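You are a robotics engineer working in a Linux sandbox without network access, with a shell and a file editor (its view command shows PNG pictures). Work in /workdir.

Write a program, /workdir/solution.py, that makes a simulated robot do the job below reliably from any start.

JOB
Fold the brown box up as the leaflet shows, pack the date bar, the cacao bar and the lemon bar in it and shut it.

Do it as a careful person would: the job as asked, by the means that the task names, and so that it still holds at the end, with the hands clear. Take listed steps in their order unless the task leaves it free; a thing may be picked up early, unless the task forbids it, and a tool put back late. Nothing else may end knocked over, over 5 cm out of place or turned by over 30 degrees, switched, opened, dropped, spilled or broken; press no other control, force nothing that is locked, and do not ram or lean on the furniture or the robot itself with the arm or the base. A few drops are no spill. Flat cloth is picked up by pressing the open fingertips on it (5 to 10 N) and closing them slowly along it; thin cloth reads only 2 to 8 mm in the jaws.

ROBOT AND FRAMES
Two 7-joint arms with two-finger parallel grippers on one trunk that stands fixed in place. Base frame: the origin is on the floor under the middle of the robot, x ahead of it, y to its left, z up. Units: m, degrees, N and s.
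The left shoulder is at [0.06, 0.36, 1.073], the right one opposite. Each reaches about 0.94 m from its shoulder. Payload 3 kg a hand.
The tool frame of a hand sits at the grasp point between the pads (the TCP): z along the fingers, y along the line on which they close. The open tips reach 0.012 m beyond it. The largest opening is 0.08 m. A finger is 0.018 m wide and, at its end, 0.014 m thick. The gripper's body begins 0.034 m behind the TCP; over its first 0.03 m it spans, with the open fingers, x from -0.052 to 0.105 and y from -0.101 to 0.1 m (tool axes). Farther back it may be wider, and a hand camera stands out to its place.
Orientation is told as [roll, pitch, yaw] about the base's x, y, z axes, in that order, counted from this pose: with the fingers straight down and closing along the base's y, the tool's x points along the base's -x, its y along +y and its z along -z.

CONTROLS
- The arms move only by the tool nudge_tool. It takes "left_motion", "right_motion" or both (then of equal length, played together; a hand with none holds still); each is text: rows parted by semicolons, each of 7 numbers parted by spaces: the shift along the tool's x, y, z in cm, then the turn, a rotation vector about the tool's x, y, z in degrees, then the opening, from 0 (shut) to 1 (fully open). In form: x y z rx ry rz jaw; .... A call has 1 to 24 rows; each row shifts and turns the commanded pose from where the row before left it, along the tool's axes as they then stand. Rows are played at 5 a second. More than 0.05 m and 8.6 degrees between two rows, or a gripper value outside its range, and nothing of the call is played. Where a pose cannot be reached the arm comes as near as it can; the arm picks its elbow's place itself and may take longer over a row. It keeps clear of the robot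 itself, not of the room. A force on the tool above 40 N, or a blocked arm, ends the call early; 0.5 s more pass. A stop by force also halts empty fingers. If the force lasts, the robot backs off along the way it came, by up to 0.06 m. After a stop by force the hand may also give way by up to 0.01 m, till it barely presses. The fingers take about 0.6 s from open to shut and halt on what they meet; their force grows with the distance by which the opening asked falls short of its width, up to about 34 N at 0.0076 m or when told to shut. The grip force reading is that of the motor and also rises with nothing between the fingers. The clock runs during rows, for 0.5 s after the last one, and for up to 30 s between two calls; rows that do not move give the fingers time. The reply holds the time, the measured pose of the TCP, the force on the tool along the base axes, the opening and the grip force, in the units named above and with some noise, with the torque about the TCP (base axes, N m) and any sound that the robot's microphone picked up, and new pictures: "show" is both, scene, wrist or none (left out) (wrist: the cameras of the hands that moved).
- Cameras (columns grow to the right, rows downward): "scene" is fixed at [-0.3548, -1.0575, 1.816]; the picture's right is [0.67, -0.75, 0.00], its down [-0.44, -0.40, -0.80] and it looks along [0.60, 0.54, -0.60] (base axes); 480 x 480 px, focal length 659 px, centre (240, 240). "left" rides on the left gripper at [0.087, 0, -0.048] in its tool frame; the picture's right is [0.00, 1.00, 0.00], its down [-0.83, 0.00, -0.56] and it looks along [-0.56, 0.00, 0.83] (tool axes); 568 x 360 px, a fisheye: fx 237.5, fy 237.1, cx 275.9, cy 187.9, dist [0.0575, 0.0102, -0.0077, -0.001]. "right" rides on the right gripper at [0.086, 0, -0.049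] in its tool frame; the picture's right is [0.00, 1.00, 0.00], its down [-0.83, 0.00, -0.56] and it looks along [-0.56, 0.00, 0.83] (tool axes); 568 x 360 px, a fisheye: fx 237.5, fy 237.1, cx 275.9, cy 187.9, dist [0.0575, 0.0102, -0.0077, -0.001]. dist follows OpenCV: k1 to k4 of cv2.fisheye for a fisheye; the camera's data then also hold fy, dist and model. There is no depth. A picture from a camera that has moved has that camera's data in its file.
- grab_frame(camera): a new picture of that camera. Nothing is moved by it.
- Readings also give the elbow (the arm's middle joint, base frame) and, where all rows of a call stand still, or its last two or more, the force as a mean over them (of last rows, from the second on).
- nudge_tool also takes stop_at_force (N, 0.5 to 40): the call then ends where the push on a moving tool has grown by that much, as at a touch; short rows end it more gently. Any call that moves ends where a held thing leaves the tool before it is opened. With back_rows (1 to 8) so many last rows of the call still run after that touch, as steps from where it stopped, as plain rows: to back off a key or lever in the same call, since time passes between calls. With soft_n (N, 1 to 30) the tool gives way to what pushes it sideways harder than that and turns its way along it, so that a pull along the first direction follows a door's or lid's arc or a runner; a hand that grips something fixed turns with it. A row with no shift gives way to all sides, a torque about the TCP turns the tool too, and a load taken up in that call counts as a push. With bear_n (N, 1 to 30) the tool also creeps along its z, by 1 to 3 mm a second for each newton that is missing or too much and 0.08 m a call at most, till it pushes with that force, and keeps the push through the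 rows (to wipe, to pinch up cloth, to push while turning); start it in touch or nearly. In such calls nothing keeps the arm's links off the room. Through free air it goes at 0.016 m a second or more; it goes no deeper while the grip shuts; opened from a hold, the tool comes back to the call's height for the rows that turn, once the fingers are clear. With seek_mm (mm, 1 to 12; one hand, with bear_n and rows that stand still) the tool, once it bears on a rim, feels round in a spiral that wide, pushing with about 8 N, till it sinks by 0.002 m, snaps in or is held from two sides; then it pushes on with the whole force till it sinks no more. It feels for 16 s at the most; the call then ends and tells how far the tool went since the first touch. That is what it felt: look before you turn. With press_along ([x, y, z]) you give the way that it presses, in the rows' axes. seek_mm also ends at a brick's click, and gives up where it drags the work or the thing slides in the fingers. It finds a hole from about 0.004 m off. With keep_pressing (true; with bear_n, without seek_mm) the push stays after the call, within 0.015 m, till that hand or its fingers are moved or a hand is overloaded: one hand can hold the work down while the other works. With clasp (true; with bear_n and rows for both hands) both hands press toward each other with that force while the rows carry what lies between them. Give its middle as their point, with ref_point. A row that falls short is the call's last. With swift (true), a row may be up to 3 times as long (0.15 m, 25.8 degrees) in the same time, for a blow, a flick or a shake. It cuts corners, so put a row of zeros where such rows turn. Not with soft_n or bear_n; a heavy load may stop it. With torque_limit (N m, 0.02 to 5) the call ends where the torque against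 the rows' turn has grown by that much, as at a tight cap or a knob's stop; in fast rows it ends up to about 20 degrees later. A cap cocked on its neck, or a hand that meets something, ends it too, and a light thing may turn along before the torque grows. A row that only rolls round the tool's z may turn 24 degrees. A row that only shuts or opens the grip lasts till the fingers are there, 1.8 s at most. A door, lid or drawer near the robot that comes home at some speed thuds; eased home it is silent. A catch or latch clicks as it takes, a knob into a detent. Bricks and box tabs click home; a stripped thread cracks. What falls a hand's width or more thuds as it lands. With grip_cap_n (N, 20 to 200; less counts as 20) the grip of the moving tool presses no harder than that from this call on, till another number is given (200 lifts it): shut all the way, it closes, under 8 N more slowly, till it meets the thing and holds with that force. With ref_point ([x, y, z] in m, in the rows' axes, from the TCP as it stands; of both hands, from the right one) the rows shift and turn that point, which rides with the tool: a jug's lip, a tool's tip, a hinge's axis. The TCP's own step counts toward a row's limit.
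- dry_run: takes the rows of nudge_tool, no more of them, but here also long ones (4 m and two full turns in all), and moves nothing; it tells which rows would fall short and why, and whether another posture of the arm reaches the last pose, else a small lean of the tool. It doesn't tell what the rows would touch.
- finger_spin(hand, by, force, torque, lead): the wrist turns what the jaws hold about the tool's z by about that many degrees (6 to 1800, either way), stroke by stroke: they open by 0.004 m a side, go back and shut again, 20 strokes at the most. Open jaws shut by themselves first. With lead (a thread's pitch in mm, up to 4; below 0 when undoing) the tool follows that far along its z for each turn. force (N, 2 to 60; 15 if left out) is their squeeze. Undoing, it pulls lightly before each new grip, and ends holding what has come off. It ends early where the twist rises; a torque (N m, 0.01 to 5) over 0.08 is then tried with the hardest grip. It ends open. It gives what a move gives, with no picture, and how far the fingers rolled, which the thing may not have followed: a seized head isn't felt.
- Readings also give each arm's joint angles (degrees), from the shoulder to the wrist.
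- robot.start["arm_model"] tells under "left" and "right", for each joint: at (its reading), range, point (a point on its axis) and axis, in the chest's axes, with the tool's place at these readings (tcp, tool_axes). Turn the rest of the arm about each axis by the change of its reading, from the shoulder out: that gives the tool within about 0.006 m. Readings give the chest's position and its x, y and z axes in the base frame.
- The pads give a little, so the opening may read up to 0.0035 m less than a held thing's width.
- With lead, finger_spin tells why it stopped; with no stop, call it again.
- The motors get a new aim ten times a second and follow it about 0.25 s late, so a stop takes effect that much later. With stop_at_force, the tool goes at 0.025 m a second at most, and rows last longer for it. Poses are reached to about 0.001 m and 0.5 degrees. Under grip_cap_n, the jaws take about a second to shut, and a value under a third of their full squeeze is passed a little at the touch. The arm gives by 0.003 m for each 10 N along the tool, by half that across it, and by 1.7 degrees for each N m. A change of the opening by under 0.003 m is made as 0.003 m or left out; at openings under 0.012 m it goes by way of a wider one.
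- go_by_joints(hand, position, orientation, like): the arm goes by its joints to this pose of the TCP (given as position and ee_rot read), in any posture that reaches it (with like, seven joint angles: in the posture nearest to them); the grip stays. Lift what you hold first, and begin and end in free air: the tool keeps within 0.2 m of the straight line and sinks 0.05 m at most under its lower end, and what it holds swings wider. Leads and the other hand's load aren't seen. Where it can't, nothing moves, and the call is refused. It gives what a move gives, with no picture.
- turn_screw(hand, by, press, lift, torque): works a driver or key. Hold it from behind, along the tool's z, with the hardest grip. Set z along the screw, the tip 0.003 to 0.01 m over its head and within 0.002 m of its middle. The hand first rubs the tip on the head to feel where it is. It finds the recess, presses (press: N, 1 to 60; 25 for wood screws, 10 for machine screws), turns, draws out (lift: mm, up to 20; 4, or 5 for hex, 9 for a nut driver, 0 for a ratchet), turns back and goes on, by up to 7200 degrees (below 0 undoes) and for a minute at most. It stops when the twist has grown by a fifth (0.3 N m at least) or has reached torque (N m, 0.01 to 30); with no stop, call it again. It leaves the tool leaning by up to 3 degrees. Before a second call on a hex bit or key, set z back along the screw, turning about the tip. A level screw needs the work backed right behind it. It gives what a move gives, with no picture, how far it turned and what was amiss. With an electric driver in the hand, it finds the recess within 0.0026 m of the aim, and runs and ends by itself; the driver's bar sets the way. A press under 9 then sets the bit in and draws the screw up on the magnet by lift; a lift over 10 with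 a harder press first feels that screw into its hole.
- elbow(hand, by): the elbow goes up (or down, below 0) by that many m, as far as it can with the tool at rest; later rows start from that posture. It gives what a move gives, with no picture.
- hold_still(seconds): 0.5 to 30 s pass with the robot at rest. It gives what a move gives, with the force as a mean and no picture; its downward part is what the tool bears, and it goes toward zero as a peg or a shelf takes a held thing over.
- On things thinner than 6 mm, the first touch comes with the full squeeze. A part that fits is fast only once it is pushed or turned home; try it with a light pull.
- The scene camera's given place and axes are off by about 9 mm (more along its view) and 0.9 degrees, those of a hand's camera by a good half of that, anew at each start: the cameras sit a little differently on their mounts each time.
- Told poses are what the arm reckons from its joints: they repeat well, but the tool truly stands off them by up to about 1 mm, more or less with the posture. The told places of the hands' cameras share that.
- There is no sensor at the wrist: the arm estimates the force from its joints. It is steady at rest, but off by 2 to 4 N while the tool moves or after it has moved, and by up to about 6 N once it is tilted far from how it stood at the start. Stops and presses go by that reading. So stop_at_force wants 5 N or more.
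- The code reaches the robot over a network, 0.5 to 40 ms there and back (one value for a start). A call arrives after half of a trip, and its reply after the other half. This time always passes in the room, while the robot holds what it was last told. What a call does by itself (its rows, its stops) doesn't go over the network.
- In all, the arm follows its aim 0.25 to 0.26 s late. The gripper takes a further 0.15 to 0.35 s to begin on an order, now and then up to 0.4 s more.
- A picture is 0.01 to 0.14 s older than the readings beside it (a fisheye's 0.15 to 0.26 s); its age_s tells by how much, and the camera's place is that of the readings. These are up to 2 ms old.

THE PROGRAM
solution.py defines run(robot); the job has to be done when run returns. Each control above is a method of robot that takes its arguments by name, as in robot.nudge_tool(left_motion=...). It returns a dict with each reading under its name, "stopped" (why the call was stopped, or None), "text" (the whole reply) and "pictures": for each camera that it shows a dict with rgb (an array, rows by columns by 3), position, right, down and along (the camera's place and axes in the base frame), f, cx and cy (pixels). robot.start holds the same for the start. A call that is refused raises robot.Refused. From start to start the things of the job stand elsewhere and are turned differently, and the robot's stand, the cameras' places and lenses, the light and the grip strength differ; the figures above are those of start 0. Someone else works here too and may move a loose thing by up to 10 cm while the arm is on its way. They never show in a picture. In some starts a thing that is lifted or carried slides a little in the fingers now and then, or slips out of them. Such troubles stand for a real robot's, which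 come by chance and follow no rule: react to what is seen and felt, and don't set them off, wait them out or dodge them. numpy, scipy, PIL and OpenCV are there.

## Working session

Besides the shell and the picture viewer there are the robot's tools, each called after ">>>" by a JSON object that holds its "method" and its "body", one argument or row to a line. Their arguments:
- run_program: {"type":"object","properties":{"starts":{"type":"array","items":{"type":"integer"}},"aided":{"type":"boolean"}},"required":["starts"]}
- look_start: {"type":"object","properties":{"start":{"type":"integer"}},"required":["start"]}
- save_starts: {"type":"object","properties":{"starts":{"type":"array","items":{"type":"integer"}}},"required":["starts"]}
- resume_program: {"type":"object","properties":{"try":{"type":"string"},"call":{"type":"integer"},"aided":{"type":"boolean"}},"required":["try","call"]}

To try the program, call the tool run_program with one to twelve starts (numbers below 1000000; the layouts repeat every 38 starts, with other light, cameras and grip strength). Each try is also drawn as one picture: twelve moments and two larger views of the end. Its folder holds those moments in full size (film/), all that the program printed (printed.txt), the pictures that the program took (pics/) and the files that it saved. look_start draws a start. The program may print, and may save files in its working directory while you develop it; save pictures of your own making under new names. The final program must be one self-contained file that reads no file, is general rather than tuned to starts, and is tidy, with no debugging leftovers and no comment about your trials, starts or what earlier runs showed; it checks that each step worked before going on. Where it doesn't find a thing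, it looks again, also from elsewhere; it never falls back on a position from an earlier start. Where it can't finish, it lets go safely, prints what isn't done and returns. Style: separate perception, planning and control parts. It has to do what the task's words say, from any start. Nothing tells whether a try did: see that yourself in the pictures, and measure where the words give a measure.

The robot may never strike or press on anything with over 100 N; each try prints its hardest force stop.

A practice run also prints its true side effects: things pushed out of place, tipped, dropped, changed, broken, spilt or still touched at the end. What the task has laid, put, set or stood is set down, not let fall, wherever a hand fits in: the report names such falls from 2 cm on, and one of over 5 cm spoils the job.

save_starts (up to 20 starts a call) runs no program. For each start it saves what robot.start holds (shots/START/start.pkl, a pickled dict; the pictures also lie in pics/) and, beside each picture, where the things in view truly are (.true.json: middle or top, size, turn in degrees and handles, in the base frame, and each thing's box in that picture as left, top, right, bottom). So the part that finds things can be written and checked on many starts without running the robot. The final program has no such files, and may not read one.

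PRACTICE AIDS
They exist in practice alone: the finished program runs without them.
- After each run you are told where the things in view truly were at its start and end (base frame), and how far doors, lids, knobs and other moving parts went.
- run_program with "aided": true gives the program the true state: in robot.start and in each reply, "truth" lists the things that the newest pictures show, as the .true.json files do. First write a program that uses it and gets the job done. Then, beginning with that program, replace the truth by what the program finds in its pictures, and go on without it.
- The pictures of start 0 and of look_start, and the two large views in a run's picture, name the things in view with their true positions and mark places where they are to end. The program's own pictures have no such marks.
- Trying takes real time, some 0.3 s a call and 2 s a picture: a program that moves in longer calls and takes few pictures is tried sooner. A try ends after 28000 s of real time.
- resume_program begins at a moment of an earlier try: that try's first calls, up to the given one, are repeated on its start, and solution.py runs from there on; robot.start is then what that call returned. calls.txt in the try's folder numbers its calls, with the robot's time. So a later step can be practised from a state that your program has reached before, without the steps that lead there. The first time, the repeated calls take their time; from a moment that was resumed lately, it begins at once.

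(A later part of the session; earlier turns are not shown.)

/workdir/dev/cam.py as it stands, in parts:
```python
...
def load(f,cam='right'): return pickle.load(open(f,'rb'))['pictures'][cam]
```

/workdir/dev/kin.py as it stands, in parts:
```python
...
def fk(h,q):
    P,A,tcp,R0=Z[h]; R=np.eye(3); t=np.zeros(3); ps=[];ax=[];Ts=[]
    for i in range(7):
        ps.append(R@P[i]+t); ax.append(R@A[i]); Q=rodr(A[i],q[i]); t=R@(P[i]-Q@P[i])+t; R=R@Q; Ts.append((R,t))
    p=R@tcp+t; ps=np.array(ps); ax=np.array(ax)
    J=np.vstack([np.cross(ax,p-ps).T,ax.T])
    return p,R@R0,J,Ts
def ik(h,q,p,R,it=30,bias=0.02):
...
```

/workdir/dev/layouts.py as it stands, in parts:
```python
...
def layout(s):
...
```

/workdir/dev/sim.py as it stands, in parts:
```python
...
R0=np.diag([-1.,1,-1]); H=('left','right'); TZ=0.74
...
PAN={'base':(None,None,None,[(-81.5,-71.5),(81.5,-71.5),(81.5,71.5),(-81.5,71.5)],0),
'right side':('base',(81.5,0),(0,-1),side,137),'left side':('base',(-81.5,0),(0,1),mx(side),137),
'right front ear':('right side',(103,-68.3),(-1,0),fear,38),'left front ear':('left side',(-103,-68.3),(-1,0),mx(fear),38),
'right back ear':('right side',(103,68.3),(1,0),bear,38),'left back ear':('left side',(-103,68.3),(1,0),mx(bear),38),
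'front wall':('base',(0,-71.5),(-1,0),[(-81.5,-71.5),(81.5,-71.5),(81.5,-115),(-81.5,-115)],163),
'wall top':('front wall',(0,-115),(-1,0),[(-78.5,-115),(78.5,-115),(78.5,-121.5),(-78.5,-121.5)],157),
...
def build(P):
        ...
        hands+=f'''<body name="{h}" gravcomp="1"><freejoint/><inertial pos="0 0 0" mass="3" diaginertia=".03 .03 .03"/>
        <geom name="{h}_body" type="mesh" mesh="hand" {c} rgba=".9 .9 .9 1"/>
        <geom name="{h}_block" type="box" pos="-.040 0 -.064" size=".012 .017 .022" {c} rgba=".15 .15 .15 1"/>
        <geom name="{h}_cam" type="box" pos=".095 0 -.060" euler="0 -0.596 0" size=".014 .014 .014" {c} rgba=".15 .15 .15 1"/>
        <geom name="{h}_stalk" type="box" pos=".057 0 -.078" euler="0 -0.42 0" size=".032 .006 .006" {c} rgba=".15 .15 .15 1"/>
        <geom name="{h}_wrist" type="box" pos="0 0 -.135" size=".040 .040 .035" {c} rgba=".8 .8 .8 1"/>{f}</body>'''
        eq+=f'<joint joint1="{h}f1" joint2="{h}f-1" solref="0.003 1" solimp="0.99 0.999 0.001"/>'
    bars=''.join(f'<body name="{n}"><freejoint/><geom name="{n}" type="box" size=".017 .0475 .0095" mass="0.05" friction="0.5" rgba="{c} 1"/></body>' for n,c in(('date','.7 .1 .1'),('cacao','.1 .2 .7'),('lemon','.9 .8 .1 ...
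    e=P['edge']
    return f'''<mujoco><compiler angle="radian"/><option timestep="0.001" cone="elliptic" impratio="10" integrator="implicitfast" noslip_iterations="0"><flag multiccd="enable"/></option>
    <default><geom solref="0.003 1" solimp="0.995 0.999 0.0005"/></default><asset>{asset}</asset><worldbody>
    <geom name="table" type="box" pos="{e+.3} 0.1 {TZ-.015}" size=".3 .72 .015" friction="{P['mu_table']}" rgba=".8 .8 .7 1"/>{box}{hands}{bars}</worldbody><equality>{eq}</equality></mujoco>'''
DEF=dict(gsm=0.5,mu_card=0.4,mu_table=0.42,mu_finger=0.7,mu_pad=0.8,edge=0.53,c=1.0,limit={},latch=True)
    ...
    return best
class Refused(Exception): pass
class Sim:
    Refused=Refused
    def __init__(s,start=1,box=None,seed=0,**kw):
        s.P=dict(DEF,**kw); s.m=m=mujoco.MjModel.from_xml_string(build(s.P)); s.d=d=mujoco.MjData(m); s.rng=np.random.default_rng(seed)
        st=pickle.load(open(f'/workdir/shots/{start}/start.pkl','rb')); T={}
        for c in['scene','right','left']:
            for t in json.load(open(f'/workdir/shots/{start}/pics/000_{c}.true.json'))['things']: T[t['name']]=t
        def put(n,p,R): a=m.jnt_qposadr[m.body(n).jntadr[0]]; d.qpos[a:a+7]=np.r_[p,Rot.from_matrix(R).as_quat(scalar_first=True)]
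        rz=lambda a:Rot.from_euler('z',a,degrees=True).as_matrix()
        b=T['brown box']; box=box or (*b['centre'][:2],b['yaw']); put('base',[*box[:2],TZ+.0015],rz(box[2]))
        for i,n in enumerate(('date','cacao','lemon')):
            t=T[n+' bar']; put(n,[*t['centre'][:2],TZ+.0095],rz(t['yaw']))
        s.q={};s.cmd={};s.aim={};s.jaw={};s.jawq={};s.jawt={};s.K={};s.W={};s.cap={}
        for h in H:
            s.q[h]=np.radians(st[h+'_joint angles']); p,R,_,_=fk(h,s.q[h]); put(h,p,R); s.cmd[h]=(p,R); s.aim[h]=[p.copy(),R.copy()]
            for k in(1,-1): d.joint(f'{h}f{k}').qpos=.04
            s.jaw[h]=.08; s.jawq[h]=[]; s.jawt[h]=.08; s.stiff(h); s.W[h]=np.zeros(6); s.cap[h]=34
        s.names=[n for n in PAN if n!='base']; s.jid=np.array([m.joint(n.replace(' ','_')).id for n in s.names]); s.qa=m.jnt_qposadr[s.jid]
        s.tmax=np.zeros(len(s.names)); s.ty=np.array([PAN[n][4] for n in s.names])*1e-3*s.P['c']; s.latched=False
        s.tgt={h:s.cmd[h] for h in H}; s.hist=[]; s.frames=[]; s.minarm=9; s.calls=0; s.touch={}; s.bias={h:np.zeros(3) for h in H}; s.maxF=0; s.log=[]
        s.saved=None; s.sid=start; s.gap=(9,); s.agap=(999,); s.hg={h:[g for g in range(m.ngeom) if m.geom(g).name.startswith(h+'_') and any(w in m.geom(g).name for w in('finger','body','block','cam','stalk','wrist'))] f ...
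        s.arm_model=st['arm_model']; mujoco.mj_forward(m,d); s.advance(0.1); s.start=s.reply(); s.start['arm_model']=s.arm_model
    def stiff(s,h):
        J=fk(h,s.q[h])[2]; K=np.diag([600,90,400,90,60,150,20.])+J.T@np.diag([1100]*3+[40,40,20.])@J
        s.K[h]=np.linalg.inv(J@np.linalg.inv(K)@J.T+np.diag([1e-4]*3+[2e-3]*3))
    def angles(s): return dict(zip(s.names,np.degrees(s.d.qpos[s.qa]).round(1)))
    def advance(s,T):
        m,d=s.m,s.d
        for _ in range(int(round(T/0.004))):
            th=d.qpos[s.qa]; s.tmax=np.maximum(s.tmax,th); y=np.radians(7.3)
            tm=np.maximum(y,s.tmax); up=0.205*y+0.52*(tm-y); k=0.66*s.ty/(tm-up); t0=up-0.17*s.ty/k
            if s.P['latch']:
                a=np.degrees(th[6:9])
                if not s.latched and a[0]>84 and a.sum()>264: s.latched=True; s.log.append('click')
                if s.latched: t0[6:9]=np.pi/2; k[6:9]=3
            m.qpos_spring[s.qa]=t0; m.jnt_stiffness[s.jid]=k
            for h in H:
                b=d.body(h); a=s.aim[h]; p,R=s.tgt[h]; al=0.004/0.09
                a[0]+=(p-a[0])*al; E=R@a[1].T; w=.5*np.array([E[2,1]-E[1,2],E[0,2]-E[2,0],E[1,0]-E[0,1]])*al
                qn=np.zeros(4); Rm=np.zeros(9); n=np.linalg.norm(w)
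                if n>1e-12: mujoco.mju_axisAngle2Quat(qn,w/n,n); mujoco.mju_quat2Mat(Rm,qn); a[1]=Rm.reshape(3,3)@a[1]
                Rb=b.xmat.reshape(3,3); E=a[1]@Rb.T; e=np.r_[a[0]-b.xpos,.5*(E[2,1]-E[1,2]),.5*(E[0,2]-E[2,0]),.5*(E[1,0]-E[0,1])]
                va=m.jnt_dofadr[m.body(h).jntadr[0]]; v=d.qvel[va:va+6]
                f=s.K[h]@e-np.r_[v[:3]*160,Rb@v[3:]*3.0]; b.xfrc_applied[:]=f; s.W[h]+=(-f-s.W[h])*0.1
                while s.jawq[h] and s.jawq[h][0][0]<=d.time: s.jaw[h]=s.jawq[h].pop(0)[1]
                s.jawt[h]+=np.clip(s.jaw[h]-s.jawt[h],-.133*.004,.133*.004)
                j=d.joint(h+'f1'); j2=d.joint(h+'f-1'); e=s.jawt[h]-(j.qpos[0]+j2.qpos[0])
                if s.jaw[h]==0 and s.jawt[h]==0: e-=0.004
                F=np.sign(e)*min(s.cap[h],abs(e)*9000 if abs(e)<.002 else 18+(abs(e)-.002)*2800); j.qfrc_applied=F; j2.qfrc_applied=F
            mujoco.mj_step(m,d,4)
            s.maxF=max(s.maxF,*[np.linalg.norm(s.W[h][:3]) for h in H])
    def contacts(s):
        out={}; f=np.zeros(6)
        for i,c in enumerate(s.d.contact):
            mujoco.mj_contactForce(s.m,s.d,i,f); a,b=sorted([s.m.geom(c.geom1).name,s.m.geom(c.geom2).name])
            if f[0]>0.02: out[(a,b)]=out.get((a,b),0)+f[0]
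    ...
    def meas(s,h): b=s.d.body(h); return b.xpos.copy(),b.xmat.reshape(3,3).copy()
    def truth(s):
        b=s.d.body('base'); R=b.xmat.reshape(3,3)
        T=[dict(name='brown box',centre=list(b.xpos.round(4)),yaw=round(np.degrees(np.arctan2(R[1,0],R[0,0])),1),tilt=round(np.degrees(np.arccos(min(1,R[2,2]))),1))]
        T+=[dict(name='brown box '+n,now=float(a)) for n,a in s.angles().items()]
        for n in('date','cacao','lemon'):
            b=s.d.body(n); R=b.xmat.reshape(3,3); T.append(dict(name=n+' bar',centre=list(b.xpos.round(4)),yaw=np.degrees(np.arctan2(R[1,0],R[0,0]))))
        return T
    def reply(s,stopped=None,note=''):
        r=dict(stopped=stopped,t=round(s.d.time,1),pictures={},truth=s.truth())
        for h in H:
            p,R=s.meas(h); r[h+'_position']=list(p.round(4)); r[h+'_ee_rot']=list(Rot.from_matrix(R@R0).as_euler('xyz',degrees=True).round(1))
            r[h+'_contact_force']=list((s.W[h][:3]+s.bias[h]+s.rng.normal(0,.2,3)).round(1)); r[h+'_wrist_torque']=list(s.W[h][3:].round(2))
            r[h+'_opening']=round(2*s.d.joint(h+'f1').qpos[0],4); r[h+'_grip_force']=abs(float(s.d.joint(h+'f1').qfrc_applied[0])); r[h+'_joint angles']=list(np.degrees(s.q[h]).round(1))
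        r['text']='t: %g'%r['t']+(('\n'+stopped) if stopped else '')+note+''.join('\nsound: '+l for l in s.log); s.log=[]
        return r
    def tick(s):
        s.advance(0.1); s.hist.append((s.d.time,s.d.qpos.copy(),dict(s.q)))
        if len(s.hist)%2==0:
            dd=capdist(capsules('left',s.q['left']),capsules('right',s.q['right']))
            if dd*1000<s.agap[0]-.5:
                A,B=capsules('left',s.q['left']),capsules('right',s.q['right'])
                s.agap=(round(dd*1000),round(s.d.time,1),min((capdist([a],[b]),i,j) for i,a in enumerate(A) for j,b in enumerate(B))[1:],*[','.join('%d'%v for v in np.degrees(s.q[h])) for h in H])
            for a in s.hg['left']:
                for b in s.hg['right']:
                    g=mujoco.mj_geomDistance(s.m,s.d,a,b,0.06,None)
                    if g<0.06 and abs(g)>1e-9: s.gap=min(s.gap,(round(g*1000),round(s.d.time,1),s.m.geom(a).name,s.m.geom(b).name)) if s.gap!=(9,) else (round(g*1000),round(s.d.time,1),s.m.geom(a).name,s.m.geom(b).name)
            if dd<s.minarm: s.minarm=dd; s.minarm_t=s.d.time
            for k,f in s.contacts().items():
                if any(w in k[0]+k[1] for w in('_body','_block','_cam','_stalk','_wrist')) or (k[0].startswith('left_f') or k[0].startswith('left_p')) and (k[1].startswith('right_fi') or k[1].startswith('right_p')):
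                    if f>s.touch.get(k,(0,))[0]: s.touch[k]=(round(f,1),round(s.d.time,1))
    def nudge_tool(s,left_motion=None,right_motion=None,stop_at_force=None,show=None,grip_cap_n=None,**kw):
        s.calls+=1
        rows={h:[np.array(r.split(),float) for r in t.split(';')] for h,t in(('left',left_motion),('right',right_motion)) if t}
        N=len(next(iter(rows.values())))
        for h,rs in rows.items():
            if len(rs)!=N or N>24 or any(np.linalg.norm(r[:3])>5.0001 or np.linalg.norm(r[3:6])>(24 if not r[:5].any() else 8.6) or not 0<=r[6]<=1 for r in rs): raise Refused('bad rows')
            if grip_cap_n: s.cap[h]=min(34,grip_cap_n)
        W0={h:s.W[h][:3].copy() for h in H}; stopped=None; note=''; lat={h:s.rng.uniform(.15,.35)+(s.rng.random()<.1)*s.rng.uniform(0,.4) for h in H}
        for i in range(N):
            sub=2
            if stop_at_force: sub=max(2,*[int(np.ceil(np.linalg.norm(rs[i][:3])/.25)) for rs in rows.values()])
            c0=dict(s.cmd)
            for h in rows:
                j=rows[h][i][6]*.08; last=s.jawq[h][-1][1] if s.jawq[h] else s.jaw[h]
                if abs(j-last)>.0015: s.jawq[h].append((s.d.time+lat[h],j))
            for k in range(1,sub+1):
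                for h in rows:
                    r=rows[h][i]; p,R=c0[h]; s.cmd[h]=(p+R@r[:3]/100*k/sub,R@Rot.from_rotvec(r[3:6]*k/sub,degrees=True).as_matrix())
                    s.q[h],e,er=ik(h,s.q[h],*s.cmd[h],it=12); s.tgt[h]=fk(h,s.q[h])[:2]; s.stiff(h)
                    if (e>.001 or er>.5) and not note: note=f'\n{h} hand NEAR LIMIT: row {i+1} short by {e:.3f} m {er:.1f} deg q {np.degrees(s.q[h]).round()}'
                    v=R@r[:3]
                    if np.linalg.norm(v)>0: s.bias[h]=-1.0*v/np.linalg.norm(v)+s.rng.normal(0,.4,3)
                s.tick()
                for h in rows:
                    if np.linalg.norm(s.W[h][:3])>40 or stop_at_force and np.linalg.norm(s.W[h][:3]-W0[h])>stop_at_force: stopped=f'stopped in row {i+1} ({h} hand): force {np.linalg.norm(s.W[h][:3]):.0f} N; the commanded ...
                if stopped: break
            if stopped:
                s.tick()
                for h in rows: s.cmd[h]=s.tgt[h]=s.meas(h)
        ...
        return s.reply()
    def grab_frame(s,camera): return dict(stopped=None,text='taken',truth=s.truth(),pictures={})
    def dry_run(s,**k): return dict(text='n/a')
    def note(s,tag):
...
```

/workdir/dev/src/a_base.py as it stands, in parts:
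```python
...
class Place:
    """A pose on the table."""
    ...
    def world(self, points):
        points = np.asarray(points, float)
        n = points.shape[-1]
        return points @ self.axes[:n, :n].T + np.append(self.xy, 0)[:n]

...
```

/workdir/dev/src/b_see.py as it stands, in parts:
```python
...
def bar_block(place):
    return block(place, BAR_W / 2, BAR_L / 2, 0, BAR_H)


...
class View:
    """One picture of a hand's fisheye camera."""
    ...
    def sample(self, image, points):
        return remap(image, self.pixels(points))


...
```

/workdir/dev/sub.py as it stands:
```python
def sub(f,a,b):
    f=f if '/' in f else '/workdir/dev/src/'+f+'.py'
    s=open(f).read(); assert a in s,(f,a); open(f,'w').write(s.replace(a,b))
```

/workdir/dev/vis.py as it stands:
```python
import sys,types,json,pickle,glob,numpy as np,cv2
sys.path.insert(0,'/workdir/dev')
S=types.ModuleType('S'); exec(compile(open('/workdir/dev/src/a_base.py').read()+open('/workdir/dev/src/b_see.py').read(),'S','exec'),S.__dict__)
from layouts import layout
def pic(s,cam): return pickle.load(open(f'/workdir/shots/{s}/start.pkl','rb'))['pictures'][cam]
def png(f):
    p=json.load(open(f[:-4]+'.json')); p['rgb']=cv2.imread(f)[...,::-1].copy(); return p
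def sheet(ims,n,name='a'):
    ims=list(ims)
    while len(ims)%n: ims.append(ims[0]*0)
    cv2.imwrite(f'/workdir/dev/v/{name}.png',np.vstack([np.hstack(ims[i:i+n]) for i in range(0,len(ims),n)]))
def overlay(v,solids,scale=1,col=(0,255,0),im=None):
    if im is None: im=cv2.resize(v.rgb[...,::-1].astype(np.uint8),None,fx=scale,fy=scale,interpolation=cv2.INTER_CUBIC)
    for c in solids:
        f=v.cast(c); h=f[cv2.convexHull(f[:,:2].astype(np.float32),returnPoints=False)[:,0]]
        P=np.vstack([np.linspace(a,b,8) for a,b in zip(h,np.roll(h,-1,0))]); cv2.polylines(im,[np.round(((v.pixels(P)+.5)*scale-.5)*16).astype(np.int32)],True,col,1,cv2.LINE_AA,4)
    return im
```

```bash
cd /workdir; for s in 2 3 7 9 12; do echo "#### $s"; grep -v SEE runs/026_start$s/printed.txt | cut -c1-170 | tail -22; done; cat runs/029_start1/pics/207_left.json; python3 -c "
import pickle; d=pickle.load(open('shots/1/start.pkl','rb')); print(d.keys()); print({k:v for k,v in d['pictures']['left'].items() if k!='rgb'}); print(d['text'])"
```

```text
#### 2
picked    t 9.0 | l e(0.0 -0.5 -1.1) F(1.5 -0.9 0.9) w32.0 g4 | r e(-0.6 -0.6 0.3) F(-1.1 0.0 0.2) w79.9 g0
4.3
lifted    t 11.2 | l e(0.2 -0.5 -0.4) F(1.1 0.1 0.8) w32.0 g5 | r e(-0.6 -0.7 0.3) F(-0.6 -0.4 0.2) w79.9 g0
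4.8
     BAR date [0.604, 0.109, 0.81] 53.0 0 [0.034, 0.095, 0.019]
     BAR date [0.604, 0.109, 0.749] 53.0 0 [0.034, 0.095, 0.019]
cacao (699.0, 87.0, 9.0 deg)
  > stopped in row 6 (left hand): the held thing left the tool; the commanded pose is now the measured one
picked    t 20.1 | l e(0.0 0.0 0.0) F(1.2 -1.5 1.7) w30.4 g24 | r e(-0.6 -0.7 0.3) F(-0.3 -0.9 -0.6) w79.9 g0
23.8
lifted    t 22.2 | l e(-0.1 0.0 -0.2) F(-0.4 -0.1 -1.0) w30.4 g24 | r e(-0.6 -0.6 0.3) F(0.2 -1.1 0.0) w79.9 g0
23.9
     BAR cacao [0.699, 0.087, 0.808] 9.0 0 [0.034, 0.095, 0.019]
     BAR cacao [0.7, 0.087, 0.749] 9.0 0 [0.034, 0.095, 0.019]
lemon (816.0, 107.0, 55.0 deg)
  > stopped in row 6 (left hand): the held thing left the tool; the commanded pose is now the measured one
picked    t 31.3 | l e(0.0 0.0 0.0) F(1.5 2.5 -0.1) w31.0 g24 | r e(-0.6 -0.6 0.3) F(-0.8 -0.6 0.7) w79.9 g0
24.5
lifted    t 33.6 | l e(0.5 0.2 -0.3) F(1.3 -0.2 -2.0) w31.0 g25 | r e(-0.6 -0.6 0.3) F(-0.9 -0.6 0.5) w79.9 g0
24.7
     BAR lemon [0.817, 0.107, 0.809] 55.0 0 [0.034, 0.095, 0.019]
     BAR lemon [0.816, 0.107, 0.749] 55.0 0 [0.034, 0.095, 0.019]
#### 3
8.3
     BAR date [0.597, 0.132, 0.81] 150.0 0 [0.034, 0.095, 0.019]
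     BAR date [0.597, 0.132, 0.749] 150.0 0 [0.034, 0.095, 0.019]
cacao (810.0, 29.0, 3.0 deg)
  > left hand out of reach, approached as far as the arm can: row 23 (row 23: the arm is stretched; short by 0.012 m and 7.0 degrees)
  > left hand out of reach, approached as far as the arm can: row 2 (row 2: the arm is stretched; short by 0.011 m and 1.0 degrees)
  > left hand out of reach, approached as far as the arm can: row 2 (row 2: the arm is stretched; short by 0.019 m and 1.0 degrees)
picked    t 21.6 | l e(0.0 0.0 0.0) F(0.4 -2.2 0.1) w56.3 g0 | r e(-0.2 -0.1 -0.3) F(0.7 2.3 2.4) w80.0 g0
0.1
  > left hand out of reach, approached as far as the arm can: row 1 (row 1: the arm is stretched; short by 0.016 m and 2.0 degrees)
lifted    t 22.8 | l e(0.0 0.0 0.0) F(0.6 -1.9 -0.2) w29.3 g0 | r e(0.0 -0.1 -0.4) F(1.2 2.2 2.3) w80.0 g0
0.0
     BAR cacao [0.81, 0.029, 0.749] 3.0 0 [0.034, 0.095, 0.019]
  > left hand out of reach, approached as far as the arm can: row 1 (row 1: the arm is stretched; short by 0.01 m and 0.0 degrees)
     BAR cacao [0.81, 0.029, 0.749] 3.0 0 [0.034, 0.095, 0.019]
lemon (609.0, 6.0, 179.0 deg)
picked    t 30.2 | l e(0.1 0.1 -0.4) F(-0.6 -1.5 0.1) w31.9 g11 | r e(0.0 -0.1 -0.4) F(1.0 2.2 1.3) w80.0 g0
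10.6
lifted    t 32.3 | l e(0.0 0.0 -0.3) F(-0.5 -1.0 -0.3) w31.9 g10 | r e(0.0 -0.1 -0.4) F(1.7 1.7 1.1) w80.0 g0
10.4
     BAR lemon [0.609, 0.005, 0.809] 179.0 0 [0.034, 0.095, 0.019]
     BAR lemon [0.609, 0.005, 0.749] 179.0 0 [0.034, 0.095, 0.019]
#### 7
  > left hand out of reach, approached as far as the arm can: row 6 (row 6: the arm is stretched; short by 0.005 m and 0.0 degrees)
  > left hand out of reach, approached as far as the arm can: row 1 (row 1: the arm is stretched; short by 0.009 m and 0.0 degrees)
  > left hand out of reach, approached as far as the arm can: row 2 (row 2: the arm is stretched; short by 0.008 m and 0.0 degrees)
over      t 26.2 | l e(0.0 0.0 0.0) F(-2.1 -1.0 0.7) w0.0 g15 | r e(-0.2 0.2 0.3) F(2.0 -0.1 -1.1) w80.0 g0
  > left hand out of reach, approached as far as the arm can: row 7 (row 7: the arm is stretched; short by 0.004 m and 0.0 degrees)
Traceback (most recent call last):
  File "solution.py", line 579, in run
    arms.play({"left": [raised(p, -v)] * 3}, 3); report(job, "pressed")
    ~~~~~~~~~^^^^^^^^^^^^^^^^^^^^^^^^^^^^^^^^^^
  File "solution.py", line 282, in play
    self.reply = self.robot.nudge_tool(**motions, **options)
                 ~~~~~~~~~~~~~~~~~~~~~^^^^^^^^^^^^^^^^^^^^^^
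Refused: row 1 steps farther than a row can; nothing moved
#### 9
  > left hand out of reach, approached as far as the arm can: row 9 (row 9: the arm is stretched; short by 0.037 m and 0.0 degrees)
  > left hand out of reach, approached as far as the arm can: row 1 (row 1: the arm is stretched; short by 0.018 m and 0.0 degrees)
  > left hand out of reach, approached as far as the arm can: row 2 (row 2: the arm is stretched; short by 0.01 m and 0.0 degrees)
over      t 17.6 | l e(0.0 0.0 0.0) F(0.7 -0.7 -1.1) w0.0 g18 | r e(-0.1 0.2 0.1) F(3.0 -0.1 2.5) w80.0 g0
  > left hand out of reach, approached as far as the arm can: row 4 (row 4: the arm is stretched; short by 0.004 m and 0.0 degrees)
Traceback (most recent call last):
  File "solution.py", line 579, in run
    arms.play({"left": [raised(p, -v)] * 3}, 3); report(job, "pressed")
    ~~~~~~~~~^^^^^^^^^^^^^^^^^^^^^^^^^^^^^^^^^^
  File "solution.py", line 282, in play
    self.reply = self.robot.nudge_tool(**motions, **options)
                 ~~~~~~~~~~~~~~~~~~~~~^^^^^^^^^^^^^^^^^^^^^^
Refused: row 1 steps farther than a row can; nothing moved
#### 12
13.1
lifted    t 11.6 | l e(-0.8 -0.4 -0.7) F(-1.4 1.7 -2.3) w29.9 g13 | r e(0.5 -0.4 0.2) F(-0.1 0.7 1.8) w80.0 g0
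13.3
     BAR date [0.612, 0.064, 0.809] -126.0 0 [0.034, 0.095, 0.019]
     BAR date [0.611, 0.065, 0.749] -126.0 0 [0.034, 0.095, 0.019]
cacao (824.0, 116.0, 7.0 deg)
picked    t 21.7 | l e(-1.0 0.9 0.9) F(-1.0 -0.7 0.1) w31.0 g18 | r e(0.5 -0.4 0.2) F(0.0 1.4 1.0) w80.0 g0
17.6
lifted    t 23.9 | l e(-0.1 -0.5 0.7) F(0.1 -1.0 -0.7) w31.0 g18 | r e(0.4 -0.6 0.2) F(-0.1 -0.6 1.4) w80.0 g0
18.5
     BAR cacao [0.824, 0.114, 0.809] 7.0 0 [0.034, 0.095, 0.019]
     BAR cacao [0.823, 0.115, 0.749] 7.0 0 [0.034, 0.095, 0.019]
lemon (785.0, 4.0, 67.0 deg)
  > left hand out of reach, approached as far as the arm can: row 4 (row 4: the arm is stretched; short by 0.011 m and 0.0 degrees)
  > left hand out of reach, approached as far as the arm can: row 2 (row 2: the arm is stretched; short by 0.009 m and 0.0 degrees)
picked    t 32.8 | l e(0.0 0.0 0.0) F(0.0 -1.1 -1.7) w56.0 g0 | r e(0.4 -0.5 0.1) F(-0.5 0.4 1.3) w80.0 g0
0.1
lifted    t 34.6 | l e(-2.2 1.3 0.2) F(-0.8 -0.3 -2.9) w27.0 g0 | r e(0.5 -0.4 0.2) F(1.3 0.0 0.8) w80.0 g0
0.1
     BAR lemon [0.785, 0.004, 0.749] 67.0 0 [0.034, 0.095, 0.019]
  > left hand out of reach, approached as far as the arm can: row 1 (row 1: the arm is stretched; short by 0.02 m and 0.0 degrees)
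     BAR lemon [0.785, 0.004, 0.749] 67.0 0 [0.034, 0.095, 0.019]
{"position": [0.6039, -0.0589, 0.8592], "right": [0.9616, -0.2744, 0.0021], "down": [-0.2288, -0.7977, 0.558], "along": [-0.1514, -0.5371, -0.8299], "f": 237.5, "cx": 275.9, "cy": 187.9, "fy": 237.1, "dist": [0.0575, 0.0102, -0.0077, -0.001], "model": "fisheye", "age_s": 0.243}dict_keys(['stopped', 'text', 't', 'left_position', 'left_ee_rot', 'left_contact_force', 'left_wrist_torque', 'left_opening', 'left_grip_force', 'left_joint angles', 'left_elbow', 'right_position', 'right_ee_rot', 'right_contact_force', 'right_wrist_torque', 'right_opening', 'right_grip_force', 'right_joint angles', 'right_elbow', 'chest position', 'chest axes', 'pictures', 'arm_model'])
{'position': array([0.4258, 0.2132, 1.0312]), 'right': array([0.0012, 1.    , 0.0019]), 'down': array([ 0.8272, -0.0021,  0.5619]), 'along': array([ 0.5619,  0.001 , -0.8272]), 'f': 237.5, 'cx': 275.9, 'cy': 187.9, 'fy': 237.1, 'dist': array([ 0.0575,  0.0102, -0.0077, -0.001 ]), 'model': 'fisheye', 'age_s': 0.248}
t: 0.0
left_position: [0.5116, 0.2131, 0.9827]
left_ee_rot: [0.0, 0.0, -0.1]
left_contact_force: [0.0, 0.0, 0.0]
left_wrist_torque: [0.0, 0.0, 0.0]
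left_opening: 0.08
left_grip_force: 0.0
left_joint angles: [10.0, -5.4, 8.0, 139.1, 1.0, 46.3, 17.2]
left_elbow: [0.109, 0.34, 1.3948]
right_position: [0.5272, -0.1527, 0.9723]
right_ee_rot: [0.0, 0.0, 0.1]
right_contact_force: [0.0, 0.0, 0.0]
right_wrist_torque: [0.0, 0.0, 0.0]
right_opening: 0.08
right_grip_force: 0.1
right_joint angles: [18.6, 1.3, 5.4, 132.7, -0.2, 46.0, 24.0]
right_elbow: [0.142, -0.324, 1.387]
chest position: [0.0, -0.0001, 1.073]
chest axes: [[1.0, 0.0, 0.0], [0.0, 1.0, 0.0], [0.0, 0.0, 1.0]]
```

```bash
cd /workdir/dev; cat > t.py <<'E'
from vis import *
for s in range(38):
    b,bars,Y=layout(s)
    C={n:S.bar_block(S.Place(*p)) for n,p in bars.items()}
    lim=min(c[:,1].min() for c in C.values()); lim2=min([c[:,1].min() for c in C.values() if c[:,0].min()<735]+[999])
    print(s,'box %.0f %.0f %.0f'%b,'lim %.0f %.0f'%(lim,lim2),'Y0 %.0f'%(Y or -1),' '.join('%s(%.0f %.0f %.0f)'%(n[0],*p) for n,p in bars.items()))
E
python3 t.py; python3 -c "
import json
for s in (0,1,3):
  for c in ('scene','left'):
    for t in json.load(open(f'/workdir/shots/{s}/pics/000_{c}.true.json'))['things']:
      if not t['name'].startswith('brown') and 'bar' not in t['name'] and (s==1 or 'leaf' in t['name']): print(s,c,{k:v for k,v in t.items() if k!='box'})
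" | cut -c1-200 | head -40
```

```text
0 box 694 -196 168 lim 35 35 Y0 285 d(584 208 -11) c(698 83 39) l(734 194 77)
1 box 642 -163 176 lim 80 80 Y0 285 d(613 154 143) c(695 129 174) l(808 141 -93)
2 box 679 -195 -170 lim 37 37 Y0 285 d(604 109 53) c(699 87 9) l(816 107 55)
3 box 736 -271 151 lim -42 -42 Y0 235 d(596 132 150) c(810 29 3) l(609 6 179)
4 box 693 -174 157 lim -9 -6 Y0 185 d(615 105 111) c(739 27 -111) l(846 40 -31)
5 box 661 -70 -159 lim 91 91 Y0 385 d(581 140 176) c(737 201 -140) l(613 265 -60)
6 box 687 -125 -172 lim 70 70 Y0 335 d(588 235 34) c(818 144 149) l(701 98 104)
7 box 678 -197 -163 lim 7 7 Y0 285 d(577 57 29) c(733 74 -79) l(852 159 53)
8 box 713 -129 -162 lim 22 109 Y0 285 d(659 159 -159) c(788 49 -103) l(912 134 139)
9 box 666 -173 -178 lim 71 71 Y0 285 d(617 122 123) c(859 130 46) l(734 106 115)
10 box 704 -184 179 lim -0 60 Y0 285 d(647 110 160) c(816 47 40) l(747 190 -13)
11 box 741 -163 19 lim 88 175 Y0 385 d(849 137 -32) c(628 210 -114) l(851 260 -100)
12 box 712 -254 165 lim -30 -30 Y0 235 d(612 65 -126) c(824 116 7) l(785 4 67)
13 box 722 -226 167 lim -63 -63 Y0 185 d(597 -35 76) c(870 85 -105) l(717 2 -170)
14 box 652 -187 -167 lim 29 29 Y0 285 d(594 78 -149) c(709 186 173) l(779 78 0)
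15 box 717 -181 -179 lim 50 50 Y0 285 d(681 100 -169) c(723 197 85) l(856 143 23)
16 box 640 -278 172 lim -46 -46 Y0 185 d(623 4 21) c(686 106 -66) l(834 48 36)
17 box 695 -200 170 lim -4 -4 Y0 285 d(569 45 -173) c(766 127 132) l(661 141 -167)
18 box 710 -234 -179 lim -25 -24 Y0 185 d(574 28 -10) c(681 22 -45) l(831 7 -70)
19 box 642 -173 -177 lim 50 50 Y0 285 d(815 136 -36) c(638 212 73) l(629 100 -161)
20 box 658 -118 -161 lim 108 108 Y0 335 d(629 230 -144) c(687 131 -97) l(786 245 118)
21 box 722 -177 -175 lim 19 19 Y0 285 d(592 68 -173) c(726 96 82) l(823 192 -164)
22 box 695 -185 173 lim -12 -12 Y0 285 d(603 156 90) c(783 100 -157) l(595 38 -15)
23 box 668 -127 -168 lim 21 21 Y0 285 d(613 122 180) c(771 177 92) l(776 44 97)
24 box 671 -198 158 lim 56 56 Y0 285 d(587 185 23) c(790 188 171) l(693 106 -22)
25 box 694 -221 -176 lim -16 -16 Y0 235 d(715 141 -177) c(780 11 103) l(857 118 29)
26 box 698 -225 -176 lim -14 -14 Y0 235 d(605 133 147) c(747 153 119) l(680 22 116)
27 box 698 -285 18 lim 32 78 Y0 285 d(611 204 -64) c(803 82 20) l(675 110 110)
28 box 675 -139 172 lim 34 34 Y0 285 d(665 169 80) c(762 66 70) l(769 190 7)
29 box 671 -227 -177 lim 10 10 Y0 285 d(635 196 -116) c(736 60 152) l(592 98 50)
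30 box 710 -83 -180 lim -21 146 Y0 285 d(725 188 54) c(863 28 5) l(806 106 180)
31 box 677 -190 162 lim -53 -25 Y0 185 d(619 25 -17) c(805 88 78) l(806 -6 -41)
32 box 697 -259 -19 lim 63 63 Y0 235 d(610 131 32) c(865 111 104) l(722 112 -8)
33 box 702 -223 175 lim -54 -54 Y0 185 d(893 84 -59) c(681 68 -83) l(698 -20 -68)
34 box 720 -237 -175 lim -65 -65 Y0 185 d(608 -34 72) c(778 115 -82) l(763 -42 83)
35 box 691 -288 160 lim -61 -61 Y0 185 d(612 -12 148) c(763 19 116) l(871 51 -175)
36 box 668 -150 -169 lim 93 93 Y0 335 d(756 111 89) c(605 166 158) l(713 239 98)
37 box 693 -139 -147 lim 23 23 Y0 285 d(611 66 -129) c(712 155 -22) l(867 188 -70)
1 scene {'name': 'pothos cutting', 'centre': [0.669, 0.285, 0.824], 'size': [0.037, 0.032, 0.132], 'yaw': -20.0, 'tilt': 0, 'foot_top_z': [0.758, 0.89]}
1 scene {'name': 'pothos cutting', 'centre': [0.723, 0.285, 0.824], 'size': [0.037, 0.032, 0.132], 'yaw': 20.0, 'tilt': 0, 'foot_top_z': [0.758, 0.89]}
1 scene {'name': 'glass tube', 'centre': [0.669, 0.375, 0.813], 'size': [0.027, 0.027, 0.135], 'yaw': -90.0, 'tilt': 0, 'foot_top_z': [0.746, 0.881]}
1 left {'name': 'pothos cutting', 'centre': [0.669, 0.285, 0.824], 'size': [0.037, 0.032, 0.132], 'yaw': -20.0, 'tilt': 0, 'foot_top_z': [0.758, 0.89]}
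1 left {'name': 'pothos cutting', 'centre': [0.723, 0.285, 0.824], 'size': [0.037, 0.032, 0.132], 'yaw': 20.0, 'tilt': 0, 'foot_top_z': [0.758, 0.89]}
1 left {'name': 'glass tube', 'centre': [0.669, 0.375, 0.813], 'size': [0.027, 0.027, 0.135], 'yaw': -90.0, 'tilt': 0, 'foot_top_z': [0.746, 0.881]}
```

```bash
cd /workdir/dev; python3 -c "
import mujoco; print(mujoco.__version__); print(mujoco.mj_multiRay.__doc__)"; python3 - <<'E'
from vis import *
for s in (0,1,5,9):
    p=pic(s,'right'); b,bars,Y=layout(s); v=S.View(p,np.zeros(6)); q=S.Place(*b)
    print(s,'card',v.sample(v.rgb,q.world(np.array([[[0,0,3.]]]))),'table',v.sample(v.rgb,np.array([[[560,30,0.]]])),'floor',v.sample(v.rgb,np.array([[[450,-100,0.]]])))
p=pic(1,'left'); v=S.View(p,np.zeros(6)); b,bars,Y=layout(1)
for n in bars:
    q=S.Place(*bars[n]); print(n,[v.sample(v.rgb,q.world(np.array([[[x,y,19.]]])))[0,0].round() for x,y in ((15,0),(-15,0),(8,10),(0,38))])
E
cat dill_lite.py
```

```text
3.10.0
mj_multiRay(m: mujoco._structs.MjModel, d: mujoco._structs.MjData, pnt: typing.Annotated[numpy.typing.NDArray[numpy.float64], "[3, 1]"], vec: typing.Annotated[numpy.typing.NDArray[numpy.float64], "[m, 1]"], geomgroup: typing.Annotated[numpy.typing.NDArray[numpy.uint8], "[6, 1]"] | None, flg_static: bool, bodyexclude: typing.SupportsInt | typing.SupportsIndex, geomid: typing.Annotated[numpy.typing.NDArray[numpy.int32], "[m, 1]", "flags.writeable"], dist: typing.Annotated[numpy.typing.NDArray[numpy.float64], "[m, 1]", "flags.writeable"], normal: typing.Annotated[numpy.typing.NDArray[numpy.float64], "[m, 1]", "flags.writeable"] | None, nray: typing.SupportsInt | typing.SupportsIndex, cutoff: typing.SupportsFloat | typing.SupportsIndex) -> None

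Intersect multiple rays emanating from a single point, compute normals if given. Similar semantics to mj_ray, but vec, normal and dist are arrays. Geoms further than cutoff are ignored.

0 card [[[142.26172 118.03125  86.03125]]] table [[[178.1875 172.1875 152.1875]]] floor [[[68.01953 49.125   35.48047]]]
1 card [[[165.48145 131.2002   86.59375]]] table [[[193.92969 177.58984 147.74219]]] floor [[[96.84375 74.6875  60.6875 ]]]
5 card [[[168.79688 141.67969  98.92969]]] table [[[160.30957 134.15625  95.27539]]] floor [[[106.703125  79.640625  61.640625]]]
9 card [[[169.64844  132.48438   88.671875]]] table [[[194.875 173.    144.875]]] floor [[[0. 0. 0.]]]
date [array([154., 105.,  85.], dtype=float32), array([153., 114.,  93.], dtype=float32), array([156., 144., 121.], dtype=float32), array([111.,  74.,  44.], dtype=float32)]
cacao [array([109., 121., 133.], dtype=float32), array([151., 150., 141.], dtype=float32), array([226., 220., 198.], dtype=float32), array([90., 67., 51.], dtype=float32)]
lemon [array([222., 196., 132.], dtype=float32), array([197., 164.,  81.], dtype=float32), array([228., 216., 189.], dtype=float32), array([219., 180., 107.], dtype=float32)]
import pickle
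def save(o,f): pickle.dump(o,open(f,'wb'))
```

```bash
cd /workdir/dev; cp -r src src_v7; cp sim.py sim_v1.py; cat > t.py <<'E'
from sub import sub
f='/workdir/dev/sim.py'
sub(f,"""    e=P['edge']
""","""    e=P['edge']; Y0=P.get('Y0',.385); lx,ly=P.get('leaf',(.83,-.05))
    bars+=f'<geom name="holder" type="box" pos=".75 {Y0} {TZ+.037}" size=".116 .026 .037" rgba=".7 .6 .4 1"/><geom name="rack" type="box" pos=".75 {Y0+.09} {TZ+.07}" size=".116 .026 .07" rgba=".7 .6 .4 1"/>'
    bars+=''.join(f'<geom name="cutting{i}" type="box" pos="{.669+.054*i} {Y0} {TZ+.112}" size=".018 .018 .038" rgba=".2 .6 .2 1"/>' for i in range(4))
    bars+=f'<geom name="leaflet" type="box" pos="{lx+.1} {ly-.21} {TZ+.1}" euler="0 -0.785 0" size=".141 .21 .001" rgba="1 1 1 1"/>'
""")
sub(f,"""        s.P=dict(DEF,**kw); s.m""","""        from layouts import layout
        _,B,Y0=layout(start); far=[b[1]-55 for b in B.values() if b[0]>770]
        s.P=dict(DEF,Y0=Y0/1000,leaf=(.83,min([190]+far)/1000)); s.P.update(kw); s.m""")
sub(f,"s.start['arm_model']=s.arm_model\n","""s.start['arm_model']=s.arm_model
        s.mount={h:(s.rng.normal(0,[.002,.002,.004]),s.rng.normal(0,.3,3)) for h in H}; s.start['pictures']={h:s.picture(h) for h in H}
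    def picture(s,h):
        global RAYS
        if RAYS is None:
            u=(np.dstack(np.meshgrid(np.arange(568),np.arange(360)))-[275.9,187.9])/[237.5,237.1]; r=np.linalg.norm(u,axis=2,keepdims=True)+1e-9
            a=np.linspace(0,1.5,400); a=np.interp(r,a*np.polyval([-.001,-.0077,.0102,.0575,1],a*a),a); RAYS=np.dstack([np.sin(a)*u/r,np.cos(a)]).reshape(-1,3),(r<1.19).ravel()
        p,R=s.meas(h); A=np.array([[0,1,0],[-.8275,0,-.5615],[-.5615,0,.8275]])@R.T; c=p+R@[.087,0,-.048]; e,er=s.mount[h]
        tc=c+e@A; tA=Rot.from_rotvec(er,degrees=True).as_matrix()@A; v=np.ascontiguousarray(RAYS[0]@tA); n=len(v); g=np.zeros(n,np.int32); d=np.zeros(n); nr=np.zeros(3*n); m=s.m
        hide=[m.geom(h+k).id for k in('_cam','_stalk')]; m.geom_group[hide]=3
        mujoco.mj_multiRay(m,s.d,tc,v.ravel(),np.array([1,0,0,0,0,0],np.uint8),True,-1,g,d,nr,n,5.0); m.geom_group[hide]=0
        im=np.tile([105.,66,44],(n,1)); P=tc+v*d[:,None]; sh=0.72+0.28*np.abs(nr.reshape(-1,3)@[.2,.25,.95]); sh[g<0]=1
        for k in np.unique(g[g>=0]):
            w=g==k; N=m.geom(k).name; L=np.abs((P[w]-s.d.geom_xpos[k])@s.d.geom_xmat[k].reshape(3,3))*1000
            if N.replace('_',' ') in PAN: col=(165,131,87)
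            elif N in('date','cacao','lemon'):
                col=np.where(L[:,1:2]>27.5,(219,180,107) if N=='lemon' else (90,62,40),{'date':(165,45,40),'cacao':(35,65,120),'lemon':(222,185,70)}[N]); col[(L[:,0]<12)&(L[:,1]<23)&(L[:,2]>9)]=(228,218,195)
            elif N=='leaflet': col=np.where(((L[:,:1]-10)%60<2)|((L[:,1:2]-10)%90<2),(90,85,80),(205,195,175)); col[(abs(L[:,0]%60-38)<12)&(abs(L[:,1]%90-55)<20)]=(150,105,60)
            else: col={'table':(194,178,148),'holder':(190,155,100),'rack':(190,155,100)}.get(N,(50,130,40) if N[:3]=='cut' else (40,40,38) if 'pad' in N or 'cam' in N else (150,145,130))
            im[w]=col
        im=(im*(sh*RAYS[1])[:,None]).reshape(360,568,3); im=cv2.GaussianBlur(im,(0,0),0.9)+s.rng.normal(0,1.5,im.shape)
        pic=dict(rgb=im.clip(0,255).astype(np.uint8),position=c.round(4),right=A[0],down=A[1],along=A[2],f=237.5,fy=237.1,cx=275.9,cy=187.9,dist=np.array([.0575,.0102,-.0077,-.001]))
        if s.P.get('pics'): s.npic=getattr(s,'npic',0)+1; cv2.imwrite('/tmp/pics/%03d_%s.png'%(s.npic,h),pic['rgb'][...,::-1])
        return pic
    def go_by_joints(s,hand,position,orientation,like=None):
        R=Rot.from_euler('xyz',orientation,degrees=True).as_matrix()@R0; q0=s.q[hand]; q,e,er=ik(hand,np.radians(like),np.array(position),R,it=200)
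        if e>.002 or er>1: raise Refused('no posture')
        for t in np.linspace(0,1,30): s.q[hand]=q0+(q-q0)*t; s.cmd[hand]=s.tgt[hand]=fk(hand,s.q[hand])[:2]; s.stiff(hand); s.tick()
        for _ in range(6): s.tick()
        return s.reply()
    def shove(s,n,dx,dy,a=0):
        k=s.m.jnt_qposadr[s.m.body(n).jntadr[0]]; q=s.d.qpos; q[k:k+2]+=np.array([dx,dy])/1000
        q[k+3:k+7]=(Rot.from_euler('z',a,degrees=True)*Rot.from_quat(q[k+3:k+7],scalar_first=True)).as_quat(scalar_first=True)
""")
sub(f,"class Refused(Exception): pass\n","class Refused(Exception): pass\nRAYS=None\n")
sub(f,"truth=s.truth(),pictures={})\n    def dry","truth=s.truth(),pictures={camera:s.picture(camera)})\n    def dry")
sub(f,"note=f'\\n{h} hand NEAR LIMIT:","note=f'\\n{h} hand out of reach:")
sub(f,"        s.calls+=1\n","        s.calls+=1\n        for at,*a in s.P.get('shove',[]):\n            if at==s.calls: s.shove(*a); print('  > SHOVED',a)\n")
sub(f,"if any(w in k[0]+k[1] for w in('_body','_block','_cam','_stalk','_wrist'))","if any(w in k[0]+k[1] for w in('_body','_block','_cam','_stalk','_wrist','holder','rack','cutting','leaflet'))")
E
python3 t.py; mkdir -p /tmp/pics; cat > t.py <<'E'
from sim import *
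import time
s=Sim(1,edge=.527); t=time.time(); p=s.picture('left'); print(time.time()-t)
cv2.imwrite('v/a.png',np.hstack([s.start['pictures'][h]['rgb'][...,::-1] for h in H]))
E
python3 t.py
```

```text
0.12610316276550293
```

View /workdir/dev/v/a.png

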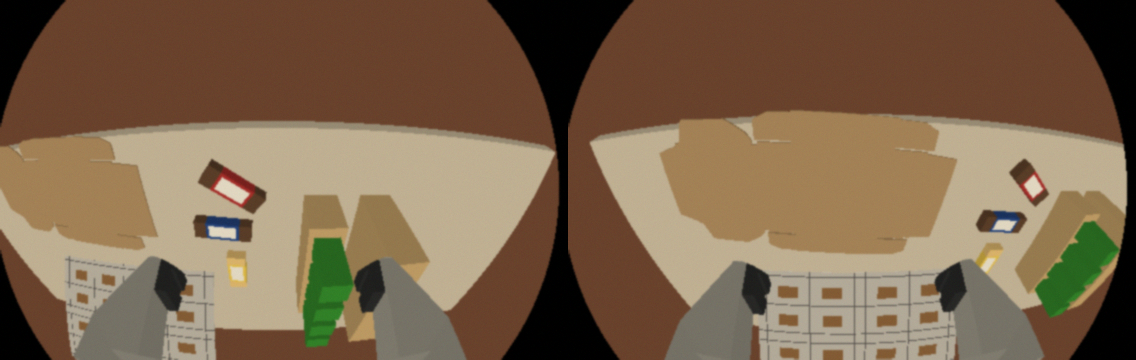

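```bash
cd /workdir; tail -42 runs/028_start1/solution.py | cut -c1-220; head -40 runs/028_start1/printed.txt | cut -c1-200; tail -32 runs/026_start7/solution.py | cut -c1-200; ls runs | head -20
```

```text
        arms.play({"right": [on_lid(box, a, 1) for a in (19, 16, 13, 10)], "left": [at_flap(box, y, z) for y, z in ((-57, 66), (-58, 62), (-59, 58), (-61, 57))]}); report(self, "in", "right")
        arms.play({"left": [at_flap(box, -75, 60), at_flap(box, -120, 80)]}, 15); report(self, "away", "right")
        for a, push in ((5, 1), (2, 2), (0, 3), (0, 6)):
            arms.play({"right": [on_lid(box, a, push)]}, 3); report(self, "pressed", "right")
        arms.play({"right": [raised(arms.aim["right"], 15), raised(arms.aim["right"], 120)]}, 8); report(self, "done", "right")


FIRST, LAST = 6, 12
JOINTS = False
def debug_reply(arms):
    for ln in arms.reply['text'].split('\n'):
        if not ln.startswith(('stops so far','t:','left_','right_','chest','left joints','right joints')): print('  >',ln[:300])
    if arms.reply['stopped'] and 'held thing' not in arms.reply['text']: raise Trouble('stopped')
def report(job, tag, cam=None):
    a = job.arms; out = '%-9s t %.1f' % (tag, a.reply['t'])
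    for h in HANDS:
        e = a.measured(h) - a.aim[h]; f = a.force(h)
        out += ' | %s e(%.1f %.1f %.1f) F(%.1f %.1f %.1f) w%.1f g%.0f' % (h[0], *e[:3], *f, a.opening(h), a.reply[h + '_grip_force']) + (' q' + ','.join('%.0f' % v for v in a.reply[h + '_joint angles']) if JOINTS else ''
    print(out)
    if type(a.robot).__name__ == 'Sim': a.robot.note(tag)
    if cam: job.eyes.look(cam)
def run(robot):
    job = Job(robot)
    local = type(robot).__name__ == 'Sim'
    if local and robot.saved: job.arms.aim, vars_ = robot.saved; job.__dict__.update(vars_)
    for k, name in sorted((int(n[1:].split('_')[0]), n) for n in dir(job) if n[0] == 's' and n[1].isdigit()):
        if FIRST <= k <= LAST:
            print('==', name)
            if local: robot.stage(k, name, (job.arms.aim, {a: b for a, b in job.__dict__.items() if a not in ('arms', 'eyes')}))
            try: getattr(job, name)()
            except Trouble as e: print('TROUBLE', e); return
    if local: robot.stage(LAST + 1, 'end', (job.arms.aim, {a: b for a, b in job.__dict__.items() if a not in ('arms', 'eyes')}))
def run(robot):
    job = Job(robot); arms = job.arms; eyes = job.eyes
    eyes.look("right"); box = eyes.box
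    arms.aim["right"] = on_lid(box, 0, 6) * 1; arms.aim["right"][3:6] = arms.measured("right")[3:6]
    arms.aim["left"][6] = 0
    p = arms.aim["right"]
    for z in (-3, -6, -9, -12, -15):
        arms.play({"right": [raised(p, z)] * 2}, 3); report(job, "pressed", "right")
    for z in (3, 6, 9, 12, 16):
        arms.play({"right": [raised(p, z)] * 2}, 3); report(job, "eased", "right")
    SEE [0.612, -0.149, 0.741] 163.0 0 l=92 wt=87 lf=89 iw=92 fw=89 llw=88 rlw=88 bw=91 ls=90 lfe=90 rfe=90
pressed   t 339.5 | l e(-0.2 0.1 0.1) F(-0.5 -0.6 -1.0) w0.0 g34 | r e(-0.1 -1.1 5.2) F(-4.7 -2.0 12.9) w0.0 g34
    SEE [0.612, -0.149, 0.741] 163.0 0 l=92 wt=87 lf=89 iw=92 fw=89 llw=88 rlw=88 bw=91 ls=90 lfe=90 rfe=90
pressed   t 340.4 | l e(-0.3 0.0 0.2) F(-0.5 -0.5 -1.0) w0.0 g34 | r e(-0.1 -1.0 8.0) F(-6.2 -4.0 19.2) w0.0 g34
    SEE [0.612, -0.149, 0.741] 163.0 0 l=92 wt=87 lf=89 iw=92 fw=89 llw=88 rlw=88 bw=91 ls=90 lfe=90 rfe=90
pressed   t 341.4 | l e(-0.4 0.0 0.3) F(-0.6 -0.6 -0.9) w0.0 g34 | r e(0.0 -0.9 10.9) F(-8.6 -4.7 25.3) w0.0 g34
    SEE [0.612, -0.149, 0.741] 163.0 0 l=92 wt=87 lf=89 iw=92 fw=89 llw=88 rlw=88 bw=91 lfe=90 ls=90 rfe=90
pressed   t 342.3 | l e(-0.6 0.0 0.6) F(-0.5 -0.5 -1.0) w0.0 g34 | r e(0.2 -0.8 13.9) F(-10.9 -5.3 31.9) w0.0 g34
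    SEE [0.612, -0.148, 0.741] 163.0 0 l=92 wt=87 lf=89 iw=92 fw=89 llw=88 rlw=88 bw=91 lfe=90 ls=90 rfe=90
  > stopped in row 2 (right hand): the force on the tool passed its limit at 40 N (the readings are from after the stop); the commanded pose is now the measured one
Traceback (most recent call last):
  File "solution.py", line 572, in run
    arms.play({"right": [raised(p, z)] * 2}, 3); report(job, "pressed", "right")
    ~~~~~~~~~^^^^^^^^^^^^^^^^^^^^^^^^^^^^^^^^^^
  File "solution.py", line 284, in play
    debug_reply(self)
    ~~~~~~~~~~~^^^^^^
  File "solution.py", line 545, in debug_reply
    if arms.reply['stopped'] and 'held thing' not in arms.reply['text']: raise Trouble('stopped')
                                                                         ^^^^^^^^^^^^^^^^^^^^^^^^
<run_path>.Trouble: stopped
            print('==', name)
            if local: robot.stage(k, name, (job.arms.aim, {a: b for a, b in job.__dict__.items() if a not in ('arms', 'eyes')}))
            try: getattr(job, name)()
            except Trouble as e: print('TROUBLE', e); return
    if local: robot.stage(LAST + 1, 'end', (job.arms.aim, {a: b for a, b in job.__dict__.items() if a not in ('arms', 'eyes')}))
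def run(robot):
    job = Job(robot); arms = job.arms; eyes = job.eyes
    eyes.look("left", "right", "scene")
    key = tuple(np.round(eyes.box.xy).astype(int).tolist())
    mode, v = {(679, -195): ('g', 32), (736, -271): ('g', 29.5), (712, -254): ('g', 27), (678, -197): ('d', 3), (666, -173): ('d', 7)}[key]
    print(mode, v)
    arms.play({"right": [job.aside("right")]})
    def say(name):
        eyes.look("left"); t = eyes.T[name + ' bar']; print('     BAR', name, t['centre'], t['yaw'], t['tilt'], t['size'])
    for name in BAR_NAMES:
        bar = eyes.bar(name); print(name, bar)
        if mode == 'g':
            facing = wrap(bar.yaw + 90, 170, 180) - bar.yaw
            pick = waypoint("left", bar, (0, 0, 5), facing, jaw=56)
            job.travel({"left": raised(pick, 40)}, 160)
            g = with_jaw(pick, v)
            arms.play({"left": [pick] * 2 + [g] * 5}, 20); report(job, "picked"); print(arms.reply["left_grip_force"])
            arms.play({"left": [raised(g, 60)] * 6}, 20); report(job, "lifted"); print(arms.reply["left_grip_force"]); say(name)
            arms.play({"left": [g] + [pick] * 3 + [raised(pick, 60)]}, 20); say(name)
        else:
            p = waypoint("left", ROOM, (*bar.xy, 19), 270, 10, part=OUTER_CORNER)
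            job.travel({"left": raised(p, 20)}, 160)
            arms.play({"left": [raised(p, 3)] * 3}, 10); report(job, "over")
            arms.play({"left": [raised(p, -v)] * 3}, 3); report(job, "pressed")
            q = raised(p, -v) + [0, -30, 0, 0, 0, 0, 0]
            arms.play({"left": [q]}, 8); report(job, "dragged")
            arms.play({"left": [raised(q, 70)]}); say(name)
003_start26
004_start26
005_start26
006_start1
007_start1
008_start1
009_start1
010_start1
011_start1
012_start1
012_start19
012_start9
013_start1
013_start19
013_start9
014_start1
014_start37
015_start1
015_start3
016_start1
```

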